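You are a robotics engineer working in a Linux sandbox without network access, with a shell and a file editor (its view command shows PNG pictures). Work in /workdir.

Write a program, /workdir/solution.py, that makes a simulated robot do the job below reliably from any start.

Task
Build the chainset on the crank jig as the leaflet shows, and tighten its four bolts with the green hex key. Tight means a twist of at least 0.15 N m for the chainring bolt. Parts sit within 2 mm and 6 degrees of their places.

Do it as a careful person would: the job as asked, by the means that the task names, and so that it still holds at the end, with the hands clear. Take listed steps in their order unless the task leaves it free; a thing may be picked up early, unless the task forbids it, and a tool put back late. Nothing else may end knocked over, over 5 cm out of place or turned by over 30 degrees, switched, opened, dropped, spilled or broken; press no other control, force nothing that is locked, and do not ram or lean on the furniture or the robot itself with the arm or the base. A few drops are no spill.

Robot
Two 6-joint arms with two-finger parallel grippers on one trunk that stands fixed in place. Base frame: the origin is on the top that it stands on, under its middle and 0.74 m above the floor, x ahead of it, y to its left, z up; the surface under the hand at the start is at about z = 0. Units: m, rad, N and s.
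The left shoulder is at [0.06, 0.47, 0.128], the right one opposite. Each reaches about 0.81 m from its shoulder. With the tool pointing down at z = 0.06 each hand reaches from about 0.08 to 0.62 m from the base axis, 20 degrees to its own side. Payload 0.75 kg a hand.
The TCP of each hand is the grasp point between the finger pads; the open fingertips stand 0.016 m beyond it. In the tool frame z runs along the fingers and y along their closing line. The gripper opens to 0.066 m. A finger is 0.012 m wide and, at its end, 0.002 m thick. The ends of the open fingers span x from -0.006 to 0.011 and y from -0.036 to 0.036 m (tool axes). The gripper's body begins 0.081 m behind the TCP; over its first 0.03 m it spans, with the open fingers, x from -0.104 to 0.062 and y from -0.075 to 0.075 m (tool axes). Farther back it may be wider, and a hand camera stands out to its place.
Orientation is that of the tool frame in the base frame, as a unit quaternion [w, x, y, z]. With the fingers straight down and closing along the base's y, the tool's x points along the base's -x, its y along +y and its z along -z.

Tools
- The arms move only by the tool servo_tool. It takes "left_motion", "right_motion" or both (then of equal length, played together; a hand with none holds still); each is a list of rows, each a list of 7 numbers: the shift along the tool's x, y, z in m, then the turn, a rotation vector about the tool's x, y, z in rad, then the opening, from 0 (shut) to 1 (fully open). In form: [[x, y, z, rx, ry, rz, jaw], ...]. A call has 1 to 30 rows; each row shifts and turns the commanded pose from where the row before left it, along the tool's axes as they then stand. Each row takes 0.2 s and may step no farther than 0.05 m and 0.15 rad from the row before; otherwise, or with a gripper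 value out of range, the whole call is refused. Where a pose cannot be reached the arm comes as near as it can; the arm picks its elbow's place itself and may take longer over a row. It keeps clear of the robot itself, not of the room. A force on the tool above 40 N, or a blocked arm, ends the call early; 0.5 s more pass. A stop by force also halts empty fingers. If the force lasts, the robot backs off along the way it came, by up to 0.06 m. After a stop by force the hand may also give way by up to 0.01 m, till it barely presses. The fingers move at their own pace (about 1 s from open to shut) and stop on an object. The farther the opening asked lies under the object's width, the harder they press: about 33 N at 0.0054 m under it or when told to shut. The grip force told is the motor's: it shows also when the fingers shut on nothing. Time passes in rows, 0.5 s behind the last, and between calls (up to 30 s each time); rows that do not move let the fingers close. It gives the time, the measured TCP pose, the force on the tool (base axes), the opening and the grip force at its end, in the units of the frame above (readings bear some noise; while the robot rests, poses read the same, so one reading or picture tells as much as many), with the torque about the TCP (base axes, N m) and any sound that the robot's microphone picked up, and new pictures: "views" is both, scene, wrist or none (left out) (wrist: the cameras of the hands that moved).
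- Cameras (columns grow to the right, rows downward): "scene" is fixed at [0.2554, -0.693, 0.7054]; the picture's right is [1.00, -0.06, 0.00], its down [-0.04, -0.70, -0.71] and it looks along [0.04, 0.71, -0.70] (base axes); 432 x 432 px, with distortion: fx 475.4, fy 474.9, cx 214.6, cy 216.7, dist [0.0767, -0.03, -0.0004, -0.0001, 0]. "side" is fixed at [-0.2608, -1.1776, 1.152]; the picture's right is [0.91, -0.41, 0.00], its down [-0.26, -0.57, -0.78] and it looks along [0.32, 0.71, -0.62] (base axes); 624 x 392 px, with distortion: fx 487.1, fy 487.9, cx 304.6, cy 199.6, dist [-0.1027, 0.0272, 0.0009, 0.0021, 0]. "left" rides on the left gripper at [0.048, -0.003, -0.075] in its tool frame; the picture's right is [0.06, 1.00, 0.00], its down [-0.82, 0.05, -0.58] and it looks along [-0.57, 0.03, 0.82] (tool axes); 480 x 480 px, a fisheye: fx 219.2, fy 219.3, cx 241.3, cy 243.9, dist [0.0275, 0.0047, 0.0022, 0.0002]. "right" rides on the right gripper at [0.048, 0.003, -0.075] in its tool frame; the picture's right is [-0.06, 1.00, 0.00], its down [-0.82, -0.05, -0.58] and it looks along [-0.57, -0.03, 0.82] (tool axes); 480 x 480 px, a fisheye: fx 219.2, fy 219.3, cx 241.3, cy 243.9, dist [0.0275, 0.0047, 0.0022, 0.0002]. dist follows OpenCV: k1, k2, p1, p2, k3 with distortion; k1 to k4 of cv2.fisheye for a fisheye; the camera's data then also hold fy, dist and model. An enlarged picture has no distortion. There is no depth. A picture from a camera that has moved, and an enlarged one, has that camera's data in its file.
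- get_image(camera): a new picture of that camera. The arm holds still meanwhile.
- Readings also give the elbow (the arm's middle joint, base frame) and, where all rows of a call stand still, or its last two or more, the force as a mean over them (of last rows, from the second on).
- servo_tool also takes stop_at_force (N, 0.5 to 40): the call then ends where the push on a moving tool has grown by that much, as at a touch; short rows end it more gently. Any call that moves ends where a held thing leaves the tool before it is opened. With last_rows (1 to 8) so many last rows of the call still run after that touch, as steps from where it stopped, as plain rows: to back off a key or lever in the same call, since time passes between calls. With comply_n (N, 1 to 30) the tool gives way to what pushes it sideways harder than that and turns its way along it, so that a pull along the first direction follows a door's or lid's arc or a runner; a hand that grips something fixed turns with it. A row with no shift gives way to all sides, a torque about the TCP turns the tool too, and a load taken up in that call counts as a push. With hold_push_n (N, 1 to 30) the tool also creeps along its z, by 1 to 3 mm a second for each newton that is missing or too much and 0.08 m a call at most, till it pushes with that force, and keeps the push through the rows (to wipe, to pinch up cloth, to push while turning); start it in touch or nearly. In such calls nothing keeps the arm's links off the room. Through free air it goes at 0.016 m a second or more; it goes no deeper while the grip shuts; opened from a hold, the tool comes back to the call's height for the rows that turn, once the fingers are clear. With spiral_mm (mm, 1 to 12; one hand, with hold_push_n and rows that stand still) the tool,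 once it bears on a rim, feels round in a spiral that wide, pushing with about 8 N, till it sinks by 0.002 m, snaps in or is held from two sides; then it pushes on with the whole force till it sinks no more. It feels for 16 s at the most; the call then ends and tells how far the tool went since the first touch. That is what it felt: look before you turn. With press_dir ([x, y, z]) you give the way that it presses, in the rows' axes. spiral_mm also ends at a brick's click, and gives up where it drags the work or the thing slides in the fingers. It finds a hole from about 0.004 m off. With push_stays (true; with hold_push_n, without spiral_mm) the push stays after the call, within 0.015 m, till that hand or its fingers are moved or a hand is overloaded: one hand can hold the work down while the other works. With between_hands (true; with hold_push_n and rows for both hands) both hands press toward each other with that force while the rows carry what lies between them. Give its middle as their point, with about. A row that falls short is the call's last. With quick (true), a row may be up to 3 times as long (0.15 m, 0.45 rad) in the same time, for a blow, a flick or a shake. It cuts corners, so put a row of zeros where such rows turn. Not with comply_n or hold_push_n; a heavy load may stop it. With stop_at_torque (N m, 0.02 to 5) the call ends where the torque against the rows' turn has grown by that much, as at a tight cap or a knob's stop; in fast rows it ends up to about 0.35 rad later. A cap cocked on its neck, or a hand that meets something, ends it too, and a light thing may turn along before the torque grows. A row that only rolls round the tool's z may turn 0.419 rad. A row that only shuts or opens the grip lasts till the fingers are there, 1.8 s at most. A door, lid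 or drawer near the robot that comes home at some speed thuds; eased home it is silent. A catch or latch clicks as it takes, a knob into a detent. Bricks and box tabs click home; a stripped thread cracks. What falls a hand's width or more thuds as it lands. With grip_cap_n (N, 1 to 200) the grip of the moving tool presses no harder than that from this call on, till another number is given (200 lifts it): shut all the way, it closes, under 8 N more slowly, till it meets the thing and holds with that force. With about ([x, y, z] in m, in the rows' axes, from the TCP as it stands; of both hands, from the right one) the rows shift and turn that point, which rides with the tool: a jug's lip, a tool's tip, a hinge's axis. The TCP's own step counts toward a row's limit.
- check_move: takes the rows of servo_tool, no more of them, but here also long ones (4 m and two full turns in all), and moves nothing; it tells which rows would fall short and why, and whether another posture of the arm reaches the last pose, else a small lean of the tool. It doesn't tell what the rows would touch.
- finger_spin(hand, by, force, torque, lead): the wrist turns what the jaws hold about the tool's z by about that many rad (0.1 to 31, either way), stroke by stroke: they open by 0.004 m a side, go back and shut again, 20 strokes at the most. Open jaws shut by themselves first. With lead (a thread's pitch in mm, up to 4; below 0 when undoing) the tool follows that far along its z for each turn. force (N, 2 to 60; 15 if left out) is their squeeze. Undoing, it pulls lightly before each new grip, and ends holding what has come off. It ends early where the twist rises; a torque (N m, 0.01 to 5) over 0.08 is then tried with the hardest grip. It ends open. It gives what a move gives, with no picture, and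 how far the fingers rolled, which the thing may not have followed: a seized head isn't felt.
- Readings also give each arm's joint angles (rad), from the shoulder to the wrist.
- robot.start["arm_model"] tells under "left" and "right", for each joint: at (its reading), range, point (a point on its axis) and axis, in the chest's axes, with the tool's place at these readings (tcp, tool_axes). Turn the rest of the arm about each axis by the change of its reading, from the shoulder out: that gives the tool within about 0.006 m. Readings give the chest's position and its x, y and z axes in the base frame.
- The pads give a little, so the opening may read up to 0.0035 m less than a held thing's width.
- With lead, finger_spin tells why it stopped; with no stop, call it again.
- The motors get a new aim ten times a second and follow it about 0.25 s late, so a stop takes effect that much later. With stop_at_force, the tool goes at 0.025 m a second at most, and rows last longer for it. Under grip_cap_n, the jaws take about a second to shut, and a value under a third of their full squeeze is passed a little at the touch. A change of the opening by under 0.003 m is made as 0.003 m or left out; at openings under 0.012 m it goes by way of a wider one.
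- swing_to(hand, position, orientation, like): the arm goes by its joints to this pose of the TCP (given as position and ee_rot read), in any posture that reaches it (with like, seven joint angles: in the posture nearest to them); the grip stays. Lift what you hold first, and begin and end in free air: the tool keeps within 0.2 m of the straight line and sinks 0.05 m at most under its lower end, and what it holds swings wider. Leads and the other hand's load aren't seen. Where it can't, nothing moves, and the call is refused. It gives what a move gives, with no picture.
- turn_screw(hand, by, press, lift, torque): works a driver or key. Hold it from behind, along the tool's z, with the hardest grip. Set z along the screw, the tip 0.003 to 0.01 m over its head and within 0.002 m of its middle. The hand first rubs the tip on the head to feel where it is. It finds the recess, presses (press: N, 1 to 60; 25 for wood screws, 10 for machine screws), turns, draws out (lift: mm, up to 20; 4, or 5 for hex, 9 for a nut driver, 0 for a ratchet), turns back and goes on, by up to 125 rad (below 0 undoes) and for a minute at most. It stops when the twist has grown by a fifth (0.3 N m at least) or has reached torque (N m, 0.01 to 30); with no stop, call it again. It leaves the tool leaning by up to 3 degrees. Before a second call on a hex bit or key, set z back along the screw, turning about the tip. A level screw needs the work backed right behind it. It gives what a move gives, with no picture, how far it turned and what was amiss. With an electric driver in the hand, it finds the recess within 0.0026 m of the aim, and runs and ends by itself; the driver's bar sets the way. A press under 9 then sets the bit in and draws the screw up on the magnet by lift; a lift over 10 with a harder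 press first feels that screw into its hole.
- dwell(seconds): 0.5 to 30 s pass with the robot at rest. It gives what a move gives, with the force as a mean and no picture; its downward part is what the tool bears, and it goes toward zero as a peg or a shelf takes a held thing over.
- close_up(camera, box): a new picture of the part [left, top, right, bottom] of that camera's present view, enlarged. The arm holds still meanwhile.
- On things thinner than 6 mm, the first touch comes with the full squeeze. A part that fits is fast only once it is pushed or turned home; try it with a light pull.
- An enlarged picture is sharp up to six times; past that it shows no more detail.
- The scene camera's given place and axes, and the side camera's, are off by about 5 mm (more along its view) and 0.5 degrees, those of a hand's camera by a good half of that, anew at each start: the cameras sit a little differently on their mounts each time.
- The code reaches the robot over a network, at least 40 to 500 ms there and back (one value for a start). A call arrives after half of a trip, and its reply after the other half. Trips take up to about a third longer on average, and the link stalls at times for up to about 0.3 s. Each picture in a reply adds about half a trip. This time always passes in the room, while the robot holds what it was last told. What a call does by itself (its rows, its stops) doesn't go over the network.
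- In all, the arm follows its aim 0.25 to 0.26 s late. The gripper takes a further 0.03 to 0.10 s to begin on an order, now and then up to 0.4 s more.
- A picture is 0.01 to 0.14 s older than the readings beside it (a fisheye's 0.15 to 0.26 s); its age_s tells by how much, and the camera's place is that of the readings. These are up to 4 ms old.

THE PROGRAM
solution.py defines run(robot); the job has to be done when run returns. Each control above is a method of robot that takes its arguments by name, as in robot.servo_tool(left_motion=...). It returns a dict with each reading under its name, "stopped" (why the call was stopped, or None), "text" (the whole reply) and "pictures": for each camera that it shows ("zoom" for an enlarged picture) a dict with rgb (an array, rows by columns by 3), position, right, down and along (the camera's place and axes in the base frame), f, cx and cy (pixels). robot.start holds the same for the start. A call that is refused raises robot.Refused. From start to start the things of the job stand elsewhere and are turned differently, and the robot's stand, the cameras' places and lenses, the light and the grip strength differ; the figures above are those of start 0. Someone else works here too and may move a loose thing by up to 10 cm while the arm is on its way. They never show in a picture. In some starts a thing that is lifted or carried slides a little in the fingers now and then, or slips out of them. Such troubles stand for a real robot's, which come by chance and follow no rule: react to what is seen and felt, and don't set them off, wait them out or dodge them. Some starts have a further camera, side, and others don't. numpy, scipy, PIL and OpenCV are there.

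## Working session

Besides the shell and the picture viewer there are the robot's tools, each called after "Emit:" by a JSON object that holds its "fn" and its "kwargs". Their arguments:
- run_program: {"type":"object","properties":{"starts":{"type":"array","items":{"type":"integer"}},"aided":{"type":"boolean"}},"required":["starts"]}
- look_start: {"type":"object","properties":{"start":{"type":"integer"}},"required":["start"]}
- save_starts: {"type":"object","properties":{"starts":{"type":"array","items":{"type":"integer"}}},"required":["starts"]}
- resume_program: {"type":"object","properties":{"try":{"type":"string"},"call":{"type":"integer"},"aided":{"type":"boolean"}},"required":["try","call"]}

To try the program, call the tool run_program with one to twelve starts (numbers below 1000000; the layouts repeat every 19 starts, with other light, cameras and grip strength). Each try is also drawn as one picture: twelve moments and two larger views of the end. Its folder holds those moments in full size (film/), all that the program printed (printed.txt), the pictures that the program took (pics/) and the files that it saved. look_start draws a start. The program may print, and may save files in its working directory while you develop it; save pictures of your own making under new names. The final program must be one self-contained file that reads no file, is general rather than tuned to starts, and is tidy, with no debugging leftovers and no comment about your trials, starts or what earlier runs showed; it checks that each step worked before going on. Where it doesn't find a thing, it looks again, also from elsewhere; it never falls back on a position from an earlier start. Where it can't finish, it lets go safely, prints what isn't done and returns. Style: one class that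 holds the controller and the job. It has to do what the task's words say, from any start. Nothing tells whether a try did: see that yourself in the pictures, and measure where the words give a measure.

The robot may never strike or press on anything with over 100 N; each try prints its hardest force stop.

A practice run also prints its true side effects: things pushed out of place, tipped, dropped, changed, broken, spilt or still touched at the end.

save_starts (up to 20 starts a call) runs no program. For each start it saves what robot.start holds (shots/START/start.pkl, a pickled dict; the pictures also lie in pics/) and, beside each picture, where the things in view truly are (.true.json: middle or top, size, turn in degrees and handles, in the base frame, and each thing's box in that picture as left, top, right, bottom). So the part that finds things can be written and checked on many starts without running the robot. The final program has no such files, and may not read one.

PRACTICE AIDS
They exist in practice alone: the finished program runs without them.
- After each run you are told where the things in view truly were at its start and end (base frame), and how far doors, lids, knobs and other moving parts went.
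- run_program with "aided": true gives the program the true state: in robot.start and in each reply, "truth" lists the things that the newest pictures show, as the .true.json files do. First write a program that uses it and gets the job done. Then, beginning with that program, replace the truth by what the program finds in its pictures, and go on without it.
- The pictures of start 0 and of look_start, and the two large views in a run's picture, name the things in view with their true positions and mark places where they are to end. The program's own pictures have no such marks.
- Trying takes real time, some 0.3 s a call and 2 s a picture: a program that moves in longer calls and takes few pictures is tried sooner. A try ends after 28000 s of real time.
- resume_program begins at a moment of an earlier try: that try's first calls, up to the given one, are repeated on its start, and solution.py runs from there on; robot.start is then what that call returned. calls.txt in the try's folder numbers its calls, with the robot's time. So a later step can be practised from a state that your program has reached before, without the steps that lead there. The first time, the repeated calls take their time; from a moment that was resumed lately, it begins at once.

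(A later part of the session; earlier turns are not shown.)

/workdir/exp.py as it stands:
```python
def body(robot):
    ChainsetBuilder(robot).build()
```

```bash
cd /workdir; ls; wc -l src/*; cat build.sh; cat tools/ed.py
```

```text
build.sh
exp.py
pics
runs
shots
solution.py
src
start0
tools
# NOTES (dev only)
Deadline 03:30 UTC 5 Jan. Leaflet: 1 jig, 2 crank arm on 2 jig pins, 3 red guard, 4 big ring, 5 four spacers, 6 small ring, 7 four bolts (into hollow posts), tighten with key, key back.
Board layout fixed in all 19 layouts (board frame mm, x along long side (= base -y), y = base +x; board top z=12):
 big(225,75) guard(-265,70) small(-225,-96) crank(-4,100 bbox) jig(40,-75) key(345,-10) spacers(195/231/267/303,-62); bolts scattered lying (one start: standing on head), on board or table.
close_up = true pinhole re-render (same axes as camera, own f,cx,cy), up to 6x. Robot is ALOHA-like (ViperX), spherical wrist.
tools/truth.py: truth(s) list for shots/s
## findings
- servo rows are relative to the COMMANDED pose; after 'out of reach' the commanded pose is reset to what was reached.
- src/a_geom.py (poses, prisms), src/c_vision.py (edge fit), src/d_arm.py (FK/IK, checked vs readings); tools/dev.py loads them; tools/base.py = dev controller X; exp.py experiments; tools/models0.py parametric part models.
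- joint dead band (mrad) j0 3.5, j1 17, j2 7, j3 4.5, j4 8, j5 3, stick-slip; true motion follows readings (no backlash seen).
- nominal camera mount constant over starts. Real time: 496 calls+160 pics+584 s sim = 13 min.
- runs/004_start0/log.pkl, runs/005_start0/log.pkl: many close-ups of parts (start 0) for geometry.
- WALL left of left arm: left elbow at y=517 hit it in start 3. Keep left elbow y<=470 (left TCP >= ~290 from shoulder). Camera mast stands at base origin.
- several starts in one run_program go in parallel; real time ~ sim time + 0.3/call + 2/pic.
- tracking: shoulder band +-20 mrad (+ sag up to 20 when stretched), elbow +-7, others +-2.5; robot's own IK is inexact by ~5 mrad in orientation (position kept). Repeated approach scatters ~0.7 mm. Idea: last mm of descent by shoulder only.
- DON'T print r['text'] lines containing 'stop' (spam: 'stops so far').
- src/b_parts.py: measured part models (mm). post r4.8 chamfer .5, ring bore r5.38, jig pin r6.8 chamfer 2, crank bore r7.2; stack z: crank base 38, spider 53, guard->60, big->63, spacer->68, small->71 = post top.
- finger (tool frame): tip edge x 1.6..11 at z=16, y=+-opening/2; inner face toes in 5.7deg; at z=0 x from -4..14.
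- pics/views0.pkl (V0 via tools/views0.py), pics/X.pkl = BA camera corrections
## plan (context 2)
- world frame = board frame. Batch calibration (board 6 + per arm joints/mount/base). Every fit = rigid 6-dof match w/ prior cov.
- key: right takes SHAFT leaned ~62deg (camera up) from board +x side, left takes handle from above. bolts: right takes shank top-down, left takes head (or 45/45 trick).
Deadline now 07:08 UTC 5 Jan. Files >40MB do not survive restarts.
   210 src/a_geom.py
   169 src/b_parts.py
   275 src/c_vision.py
   244 src/d_arm.py
   123 src/e_core.py
   259 src/f_look.py
   217 src/g_move.py
   269 src/h_handle.py
   156 src/i_bolts.py
    81 src/j_job.py
     2 src/z_run.py
  2005 total
#!/bin/sh
# usage: build.sh exp.py  (dev build) | build.sh (final build)
cd /workdir
if [ -n "$1" ]; then cat src/[a-y]_*.py tools/log.py "$1" > solution.py; else cat src/*.py > solution.py; fi
python3 -c "import ast;ast.parse(open('/workdir/solution.py').read())"
def sub(f,a,b,n=1):
    s=open(f).read(); assert s.count(a)>=1,(f,a); open(f,'w').write(s.replace(a,b) if n==0 else s.replace(a,b,n))
def cut(f,a,b,new):
    s=open(f).read(); i=s.index(a); j=s.index(b,i) if b else len(s); open(f,'w').write(s[:i]+new+s[j:])
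A,B,C,D,E,F,G,H,I,J=[f'/workdir/src/{n}.py' for n in 'a_geom b_parts c_vision d_arm e_core f_look g_move h_handle i_bolts j_job'.split()]
```

```bash
cd /workdir; cat src/e_core.py src/f_look.py
```

```text
# ---------------------------------------------------------------- the robot's ways

# How far a joint lands from where it is sent.
SCATTER = np.array([1.2, 3.0, 2.5, 2.2, 2.5, 2.2]) * 1e-3
# Likely errors: of the board's place, then for each arm of its foot, its joint readings and its camera's mount.
ARM_ERRORS = np.r_[1.5, 1.5, 2, [0.004] * 3, 0.012, 0.02, 0.025, 0.04, 0.045, 0.045, [3] * 3, [0.006] * 3]
ERRORS = np.r_[9, 9, 3, 0.003, 0.003, 0.014, ARM_ERRORS, ARM_ERRORS]
SLACK = np.diag(np.repeat([0.5, 0.003], 3) ** 2)
GRIP_DOUBT = np.diag([1.2, 0.7, 1.2, 0.025, 0.04, 0.025]) ** 2
CREEP = np.diag([0.3, 0.2, 0.3, 0.004, 0.01, 0.004]) ** 2
SLIP = np.diag([4, 1, 4, 0.04, 0.25, 0.04]) ** 2
SURE = 0.35
SHOULDER_ONLY = np.eye(6)[1]
PARKED = {'left': hand_pose((380, 390, 220), 0), 'right': hand_pose((340, -400, 240), 0)}

# For each kind of part: the points at which it is threaded on, how deep, from what heights it may be let fall home,
# how closely it is aimed (level, height, tilt, yaw), how far from its seat (level, height) it may seem once it is
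# there, by what share a picture may err about its distance, and how much of its outline a picture has to show.
FITS = {'crank': Record(bores=[(0, 0, 0), (CRANK_LENGTH, 0, 0)], entry=13, drops=(0, 3), aim=(0.9, 2, 0.014, 0.008),
                        off=(2, 2.3), fuzz=0.006, sure=SURE),
        **{kind: Record(bores=np.c_[POSTS, np.zeros(4)], entry=POST_TOP - STACK[kind], drops=drops,
                        aim=(0.6, 1.5, 0.02, 0.008), off=(1.7, high), fuzz=0.003, sure=SURE)
           for kind, drops, high in (('guard', (0, 3, 6), 2.3), ('big', (0, 2, 4), 2.3), ('small', (0, 0.7), 1.4))},
        'spacer': Record(bores=[(0, 0, 0)], entry=7, drops=(0, 1, 2.5), aim=(0.6, 1.5, 0.035, 0.1),
                         off=(3, 4.5), fuzz=0.012, sure=SURE),
        'bolt': Record(bores=[(0, 0, 0)], entry=2, drops=(0,), aim=(0.6, 1.5, 0.035, 0.1),
                       off=(2.5, 9), fuzz=0.07, sure=0.26),
        'key': Record(bores=[(0, 0, 0)], entry=35, drops=(0,), aim=(0.6, 1.5, 0.025, 0.1),
                      off=(4, 6), fuzz=0.012, sure=SURE)}
ORDER = [('crank', None), ('guard', None), ('big', None), ('spacer0', 1), ('spacer1', 2), ('spacer2', 0), ('spacer3', 3),
         ('small', None)]
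BOLTS = {f'bolt{post}': post for post in (0, 2, 3, 1)}
TIGHT = 0.48


class ChainsetBuilder:
    """Both arms, what is known of the bench (in the board's frame), and the job.

    A step that goes amiss raises RuntimeError; `persist` then clears the hands and takes it up again.
    """

    def __init__(self, robot):
        self.robot = robot
        self.arms = {}
        for k, side in enumerate(SHOULDER):
            lens, read = view_of(robot.start['pictures'][side]), read_pose(robot.start, side)
            self.arms[side] = Record(side=side, slot=np.arange(18) + 6 + 18 * k, lens=lens, mount=inv(read) @ lens.read,
                                     command=read, jaw=FULL_OPENING, lag=np.zeros(6),
                                     trim=np.eye(4), blur=SLACK, held=None, grip=None, doubt=GRIP_DOUBT, watching=False)
        self.note(robot.start)
        self.base = np.eye(4)
        self.errors, self.error_cov = np.zeros(len(ERRORS)), np.diag(ERRORS ** 2)
        self.sightings = []
        self.places = {'board': np.eye(4), **STANDS, 'key': KEY_STAND, **{f'spacer{k}': PEGS[k] for k in range(4)}}
        self.lost, self.seated, self.fumbles = {}, set(), []

    # ------------------------------------------------------------ where the hands truly are

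    def note(self, reply):
        for side, arm in self.arms.items():
            arm.joints = read_joints(reply, side)
            arm.opening = reply[side + '_opening'] * 1000
            arm.force, arm.torque = norm(reply[side + '_contact_force']), reply[side + '_moment'][2]
        return reply

    def other(self, arm):
        return self.arms['left' if arm.side == 'right' else 'right']

    def holder(self, name):
        return next((arm for arm in self.arms.values() if arm.held == name), None)

    def foot(self, arm):
        """The arm's frame at its shoulder."""
        return nudge(self.errors[:6]) @ self.base @ frame(SHOULDER[arm.side]) @ nudge(self.errors[arm.slot[:6]])

    def eye(self, arm):
        """The camera's pose in the tool's frame."""
        return arm.mount @ nudge(self.errors[arm.slot[12:]])

    def links(self, arm, joints):
        root = self.foot(arm) @ frame(-SHOULDER[arm.side])
        return [root @ link for link in chain(arm.side, joints + self.errors[arm.slot[6:12]])]

    def tool(self, arm, joints=None):
        return self.links(arm, arm.joints if joints is None else joints)[-1] @ arm.trim

    def joints_for(self, arm, tool):
        """The joint readings at which the tool truly has this pose, or None."""
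        joints = backward(arm.side, frame(SHOULDER[arm.side]) @ inv(self.foot(arm)) @ tool @ inv(arm.trim))
        return None if joints is None else wrap(joints - self.errors[arm.slot[6:12]])

    def foresee(self, arm, joints):
        """The camera's pose at these readings (with None: in the tool's frame), and how the errors move it."""
        camera, slopes = self.eye(arm), np.zeros((6, len(ERRORS)))
        slopes[:, arm.slot[12:]] = np.eye(6)
        if joints is not None:
            *links, tool = self.links(arm, joints)
            camera = tool @ camera
            slopes[:, :6] = adjoint(inv(camera))
            slopes[:, arm.slot[:6]] = adjoint(inv(camera) @ self.foot(arm))
            for column, link, axis in zip(arm.slot[6:12], inv(camera) @ np.array(links), JOINT_AXES):
                slopes[:, column] = np.r_[np.cross(link[:3, 3], link[:3, :3] @ axis), link[:3, :3] @ axis]
        return camera, slopes

    def learn(self, arm, joints, guess, prior, found, slack):
        """Adds what a picture told of the camera's pose, and finds the errors that explain all pictures best."""
        step, noise = evidence(found, prior)
        scale = np.linalg.inv(np.linalg.cholesky(noise + slack))
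        alike = [s for s in self.sightings if s.arm is arm and joints is not None and s.joints is not None
                 and np.abs(s.joints - joints).max() < 0.05]
        self.sightings = [s for s in self.sightings if not any(s is other for other in alike[1:])]
        self.sightings.append(Record(arm=arm, joints=joints, pose=guess @ inv(nudge(step)), scale=scale))
        for _ in range(3 if len(self.sightings) < 20 else 1):
            normal, pull = np.diag(ERRORS ** -2.0), -self.errors / ERRORS ** 2
            for sighting in self.sightings:
                camera, slopes = self.foresee(sighting.arm, sighting.joints)
                miss, rows = sighting.scale @ six_of(inv(camera) @ sighting.pose), sighting.scale @ slopes
                doubt = miss @ np.linalg.solve(np.eye(6) + rows @ self.error_cov @ rows.T, miss)
                normal += rows.T @ rows / (1 + doubt / 25)
                pull += rows.T @ miss / (1 + doubt / 25)
            self.error_cov = np.linalg.inv(normal)
            self.errors = self.errors + self.error_cov @ pull

    # ------------------------------------------------------------ looking

    def bench(self, without=()):
        return [piece(name, pose) for name, pose in self.places.items() if name not in without]

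    def fixtures(self):
        """The robot's own parts that stand on the table."""
        return [piece('mast', at(*self.base[:2, 3]))] + [piece('foot', at(*self.foot(arm)[:2, 3]))
                                                         for arm in self.arms.values()]

    def hands(self):
        """Both hands and their loads."""
        return [p for arm in self.arms.values()
                for p in shifted([finger_shade(arm.opening)] + ([piece(arm.held, arm.grip)] if arm.held else []),
                                 self.tool(arm))]

    def screens(self, name=None):
        """All that can hide the named part."""
        return [p for p in self.hands() + self.bench() if p.name != name]

    def camera(self, arm):
        return self.tool(arm) @ self.eye(arm)

    def blur_at(self, arm, pose):
        """The doubt about the camera's pose, as a covariance in another frame."""
        carry = adjoint(inv(pose) @ self.camera(arm))
        return carry @ arm.blur @ carry.T

    def sees(self, arm, tool, points, margin):
        """Which points the hand's camera has in view, past its fingers, when the tool has this pose."""
        points = apply(inv(tool @ self.eye(arm)), points)
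        hidden = hidden_by(shifted([finger_shade(arm.opening)], inv(self.eye(arm))), points)
        return (norm(project(arm.lens, points) - arm.lens.centre) < arm.lens.size[0] / 2 - margin) & ~hidden

    def photo(self, arm, points, pad):
        """A close-up, by the hand's camera, of those of the points that the fingers leave in sight."""
        points = np.atleast_2d(points)
        shown = self.sees(arm, self.tool(arm), points, 30)
        points = apply(inv(self.camera(arm)), points[shown] if shown.any() else points)
        pixels = project(arm.lens, points)
        half = int(np.clip(np.ptp(pixels, axis=0).max() / 2 + arm.lens.f[0] * np.arctan(pad / norm(points).min()), 38, 140))
        middle = (pixels.min(0) + pixels.max(0) - arm.lens.size) / 2
        column, row = (arm.lens.size / 2 + unit(middle) * min(norm(middle), 232 - half)).astype(int).tolist()
        reply = self.robot.close_up(camera=arm.side, box=[column - half, row - half, column + half, row + half])
        return view_of(reply['pictures']['zoom'])

    def take_bearings(self, arm, view, unsure=(), bent=False):
        """Tells from the known things in a picture where the camera is; an arm `bent` by a touch teaches nothing."""
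        camera = self.camera(arm)
        slopes = self.foresee(arm, arm.joints)[1]
        arm.blur = 2 * (slopes @ self.error_cov @ slopes.T + SLACK * (5 if bent else 1))
        screens = self.hands() + [p for p in self.bench() if p.name in unsure]
        found = match(view, shifted(self.bench(unsure), inv(camera)), shifted(screens, inv(camera)), np.eye(4), arm.blur)
        if found.score < 0.3 or found.count < 40:
            return
        if not bent:
            self.learn(arm, arm.joints, camera, arm.blur, found, SLACK)
        arm.trim = inv(self.links(arm, arm.joints)[-1]) @ camera @ inv(found.motion) @ inv(self.eye(arm))
        arm.blur = np.linalg.inv(np.linalg.inv(4 * found.cov) + np.linalg.inv(arm.blur))

    def study_fingers(self, arm):
        """Tells from the fingers' outline how the camera sits on the hand."""
        view = self.photo(arm, apply(self.tool(arm), (0, 0, 0)), arm.opening + 12)
        mount = arm.slot[12:]
        prior = 2 * self.error_cov[np.ix_(mount, mount)] + SLACK
        found = match(view, shifted([finger_outline(arm.opening)], inv(self.eye(arm))), [], np.eye(4), prior)
        if found.score > 0.6:
            self.learn(arm, None, self.eye(arm), prior, found, 0.02 * SLACK)
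            arm.trim = np.eye(4)
        return found.score > 0.6

    def find_board(self, pictures):
        """Tells from the fixed cameras' pictures where the robot stands from the board."""
        kit, trials = self.bench(), []
        for view in [view_of(picture) for name, picture in pictures.items() if name not in self.arms]:
            yaws = [at(yaw=yaw * DEG) for yaw in range(0, 360, 2)]
            for score, pose in sweep(view, view.read, kit, [], level_grid((350, 0, 18), 560, 4), yaws, 1):
                seen = inv(view.read) @ pose
                found = match(view, shifted(kit, seen), [], seen, np.diag([8, 8, 6, 0.01, 0.01, 0.025]) ** 2)
                trials.append((score + found.score, pose @ nudge(found.step)))
        score, pose = max(trials, key=lambda trial: trial[0], default=(0, np.eye(4)))
        self.base = inv(at(*pose[:2, 3], 0, bearing(pose[:, 0])))
        return score > 0.42

    def measure(self, arm, view, name, guess, spread):
        """The pose of a part near a guess, and how well the picture bears it out."""
        back, pivot = inv(self.camera(arm)), frame(apply(guess, MIDDLES[kind_of(name)]))
        prior = np.diag(np.square(spread)) + self.blur_at(arm, pivot)
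        found = match(view, [piece(name, back @ guess)], shifted(self.screens(name), back), back @ pivot, prior)
        return inv(back) @ found.motion @ back @ guess, found.score

    def identify(self, arm, view, name, point, span):
        """As `measure`, for a part that rests in any way within `span` of a point."""
        kind, camera, heights = kind_of(name), self.camera(arm), self.ground([name])[0]
        levels, cell, spread = (2, 20, 42, 62), 2.2, (3, 3, 8, 0.08, 0.08, 0.05)
        if kind in ROUND:
            levels, areas = np.unique(height_at(heights, level_grid(point, 16, 1)), return_counts=True)
            levels, cell, spread = levels[(areas > 60) & (levels < 80)], 0.4, (0.4, 0.4, 0.2, 0.02, 0.02, 0.06)
        trials = []
        for level in levels:
            ray = camera[:3, 3] - point
            grid = level_grid(point + ray * (level + 5 - point[2]) / ray[2], span + 30 * cell, cell)
            poses = [at(z=level, yaw=yaw * DEG) @ rest for rest, yaws in RESTS[kind] for yaw in yaws]
            for score, pose in sweep(view, camera, [piece(name, np.eye(4))], self.screens(name), grid, poses, 4):
                under = height_at(heights, circle(4.5, apply(pose, MIDDLES[kind])[:2]))
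                if kind not in ROUND or np.mean(under == level) > 0.25:
                    trials.append((score, pose))
        found = [(None, 0.0)]
        for score, pose in sorted(trials, key=lambda trial: -trial[0])[:1 if kind == 'spacer' else 4]:
            pose, fit = self.measure(arm, view, name, pose, spread)
            found.append((pose, (score + fit) / 2 if kind == 'bolt' else fit))
        return max(found, key=lambda trial: trial[1])

    def at_hand(self, points):
        """Which points lie on the part of the bench from which things can be taken."""
        feet = np.min([norm(points[..., :2] - self.foot(arm)[:2, 3]) for arm in self.arms.values()], 0)
        ahead = apply(inv(self.base), points)[..., 0]
        return (points[..., 2] < 76) & (points[..., 1] < LEAFLET_FOOT) & (ahead > 30) & (feet > 112)

    def in_sight(self, arm, view, points):
        """Which points of the bench a picture shows."""
        back = inv(self.camera(arm))
        shown = in_picture(view, apply(back, points)) & self.at_hand(points)
        shown[shown] = self.sees(arm, self.tool(arm), points[shown], 35)
        shown[shown] = ~hidden_by(shifted(self.screens() + self.fixtures(), back), apply(back, points[shown]), 1.5)
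        return shown

    def suspects(self, arm, view, name, spot, heights):
        """Points round a spot at which a wide picture, and close-ups of its specks, seem to show such a part."""
        trials = []
        if kind_of(name) in ROUND:
            grid, eye = draped(heights, level_grid(spot, 260, 1.5)), self.camera(arm)
            for row, col in specks(view, apply(inv(eye), grid), grid[..., 2], self.in_sight(arm, view, grid))[:6]:
                ray = eye[:3, 3] - grid[row, col]
                point = grid[row, col] + 5 * ray / ray[2]
                trials.append(self.identify(arm, self.photo(arm, point, 24), name, point, 10))
        else:
            trials.append(self.identify(arm, view, name, spot, 150))
        return [apply(pose, MIDDLES[kind_of(name)]) for pose, score in sorted(trials, key=lambda trial: -trial[1])
                if score > SURE]

    def search(self, names):
        """Looks from one place after another, the likeliest first, for these parts of one kind; true if it finds all."""
        missing, heights = list(names), terrain(self.bench())[0]
        centre, spread = (self.lost[names[0]], 50) if names[0] in self.lost else (RACK, 220)
        cells = draped(self.ground()[0], level_grid((0, 0, 0), 520, 8))
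        unseen = self.at_hand(cells) * (1 + (norm(cells - centre) / spread) ** 2 / 4) ** -2
        for roll in (0, 1, -1) * 4:
            likely = cv2.GaussianBlur(unseen, (0, 0), 8, borderType=cv2.BORDER_CONSTANT)
            spot = cells[np.unravel_index(likely.argmax(), likely.shape)]
            arm = self.hover(spot, 280, roll)
            view = self.photo(arm, spot, 220)
            self.take_bearings(arm, view)
            unseen *= np.where(self.in_sight(arm, view, cells), 0.15, 1 - 0.5 * (norm(cells - spot) < 90))
            for point in self.suspects(arm, view, missing[0], spot, heights):
                small = kind_of(missing[0]) in ROUND
                arm = self.hover(point, 190 if small else 240, roll)
                view = self.photo(arm, point, 40 if small else 130)
                self.take_bearings(arm, view)
                pose, score = self.identify(arm, view, missing[0], point, 12 if small else 50)
                if score > SURE + 0.06:
                    self.places[missing.pop(0)] = pose
                if not missing:
                    return True
        return False

    def lose(self, name, pose):
        """Notes that a part is no longer where it was thought to be."""
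        self.places.pop(name, None)
        self.seated.discard(name)
        self.lost[name] = apply(pose, MIDDLES[kind_of(name)])

    def look_at(self, arm, name, pose):
        view = self.photo(arm, outline(name, pose), 28)
        self.take_bearings(arm, view, [name])
        return view

    def check_place(self, arm, name, spread):
        """Looks at a part where it should lie, and notes where it does."""
        guess, kind = self.places[name], kind_of(name)
        view = self.look_at(arm, name, guess)
        if kind == 'bolt' and name not in self.seated:
            pose, score = self.identify(arm, view, name, apply(guess, MIDDLES[kind]), 2.5 * spread[0])
        else:
            pose, score = self.measure(arm, view, name, guess, spread)
        if score < FITS[kind].sure:
            self.lose(name, guess)
            raise RuntimeError(f'{name} is no longer where it was')
        self.places[name] = pose

    def check_seat(self, arm, name, seat):
        """Looks whether a part sits in its seat; if not, it counts as lost, or as lying where it is seen."""
        fit, self.places[name] = FITS[kind_of(name)], seat
        pose, score = self.measure(arm, self.look_at(arm, name, seat), name, seat, (0.6, 0.6, 2, 0.02, 0.02, 0.015))
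        miss = np.abs(apply(inv(seat) @ pose, fit.bores) - fit.bores)
        if score < fit.sure:
            del self.places[name]
        elif norm(miss[:, :2]).max() < fit.off[0] and miss[:, 2].max() < fit.off[1]:
            self.seated.add(name)
        else:
            self.places[name] = pose
        return name in self.seated

    def measure_grip(self, arm, viewer, view):
        """Corrects how the held part is thought to lie in the fingers by a picture of either hand's camera."""
        fit, back, pads = FITS[kind_of(arm.held)], inv(self.camera(viewer)), self.tool(arm) @ PADS
        screens = shifted(self.bench() + shifted([finger_shade(arm.opening + 2.5)], self.tool(arm)), back)
        ray, doubt, trials = inv(back @ pads)[:3, 3], arm.doubt + CREEP, []
        fuzz = block_diag(np.outer(ray, ray), 6 * (np.eye(3) - np.outer(unit(ray), unit(ray)))) * fit.fuzz ** 2
        own_blur, other_blur = (self.blur_at(either, pads) * (viewer is not arm) for either in (arm, viewer))
        for swing, widen in [(0, 0)] + [(swing, 0.6) for swing in (0, 0.35, -0.35, 0.7, -0.7, 1.1, -1.1)]:
            if swing and (viewer is not arm or max(trial[0] for trial in trials) > fit.sure + 0.03):
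                break
            prior = doubt + own_blur + other_blur + 0.5 * GRIP_DOUBT + widen * SLIP + 0.05 * fuzz
            guess = back @ pads @ frame(turn=EY * swing) @ inv(PADS) @ arm.grip
            found = match(view, [piece(arm.held, guess)], screens, back @ pads, prior)
            trials.append((found.score - 0.05 * widen - 0.03 * abs(swing), swing, *evidence(found, prior)))
        score, swing, step, noise = max(trials, key=lambda trial: trial[0])
        if score > fit.sure - 0.04:
            step, noise = six_of(nudge(step) @ frame(turn=EY * swing)), noise + fuzz + own_blur + other_blur
            # The key's dark tip is easily mistaken from the side; its handle tells better how far it has slid.
            noise[2, 2] += 1e3 * (arm.held == 'key' and viewer is not arm and abs(step[2]) > 3)
            doubt = doubt + SLIP * np.clip(step @ np.linalg.solve(doubt + noise, step) / 14 - 1, 0, 4)
            pull = np.linalg.solve(doubt + noise, step)
            arm.grip = PADS @ nudge(doubt @ pull) @ inv(PADS) @ arm.grip
            arm.trim = arm.trim @ PADS @ nudge(own_blur @ pull) @ inv(PADS)
            arm.doubt = doubt - doubt @ np.linalg.solve(doubt + noise, doubt)
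        elif viewer is arm and kind_of(arm.held) not in ROUND:
            raise RuntimeError(f'{arm.held} is not to be seen in the fingers')

    def measure_handle(self, arm, view):
        """Corrects how far the key stands out of the fingers that hold it from above, by their own camera's picture."""
        back, prior = inv(self.eye(arm)), np.diag([3.2, 0.9, 3.2, 0.035, 0.08, 0.035]) ** 2
        screens = shifted([finger_shade(arm.opening + 2.5)], back)
        found = match(view, [piece('key', back @ arm.grip)], screens, back @ PADS, prior)
        if found.score > 0.45:
            arm.grip = at(z=found.step[2] * (1 if abs(found.step[2]) > 2.5 else 0.35)) @ arm.grip

    def check_load(self, arm, below, bent=False):
        """Looks at the held part and the pose below that it is to have; gives the pose that it has."""
        if arm.opening < 4:
            raise RuntimeError(f'{arm.held} has left the fingers')
        trim, watcher = arm.trim, self.other(arm)
        if arm.held == 'key' and arm.grip[2, 2] < -0.7:
            view = self.photo(arm, below[:3, 3], 60)
            self.measure_handle(arm, view)
        else:
            view = self.photo(arm, np.vstack([outline(arm.held, p) for p in (self.tool(arm) @ arm.grip, below)]), 16)
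            self.measure_grip(arm, arm, view)
        self.take_bearings(arm, view, bent=bent)
        if watcher.watching:
            view = self.photo(watcher, apply(self.tool(arm) @ arm.grip, [(0, 0, -12), (0, 0, 14)]), 24)
            self.take_bearings(watcher, view)
            self.measure_grip(arm, watcher, view)
        pose = self.tool(arm) @ arm.grip
        if bent:
            arm.trim = trim
        return pose
```

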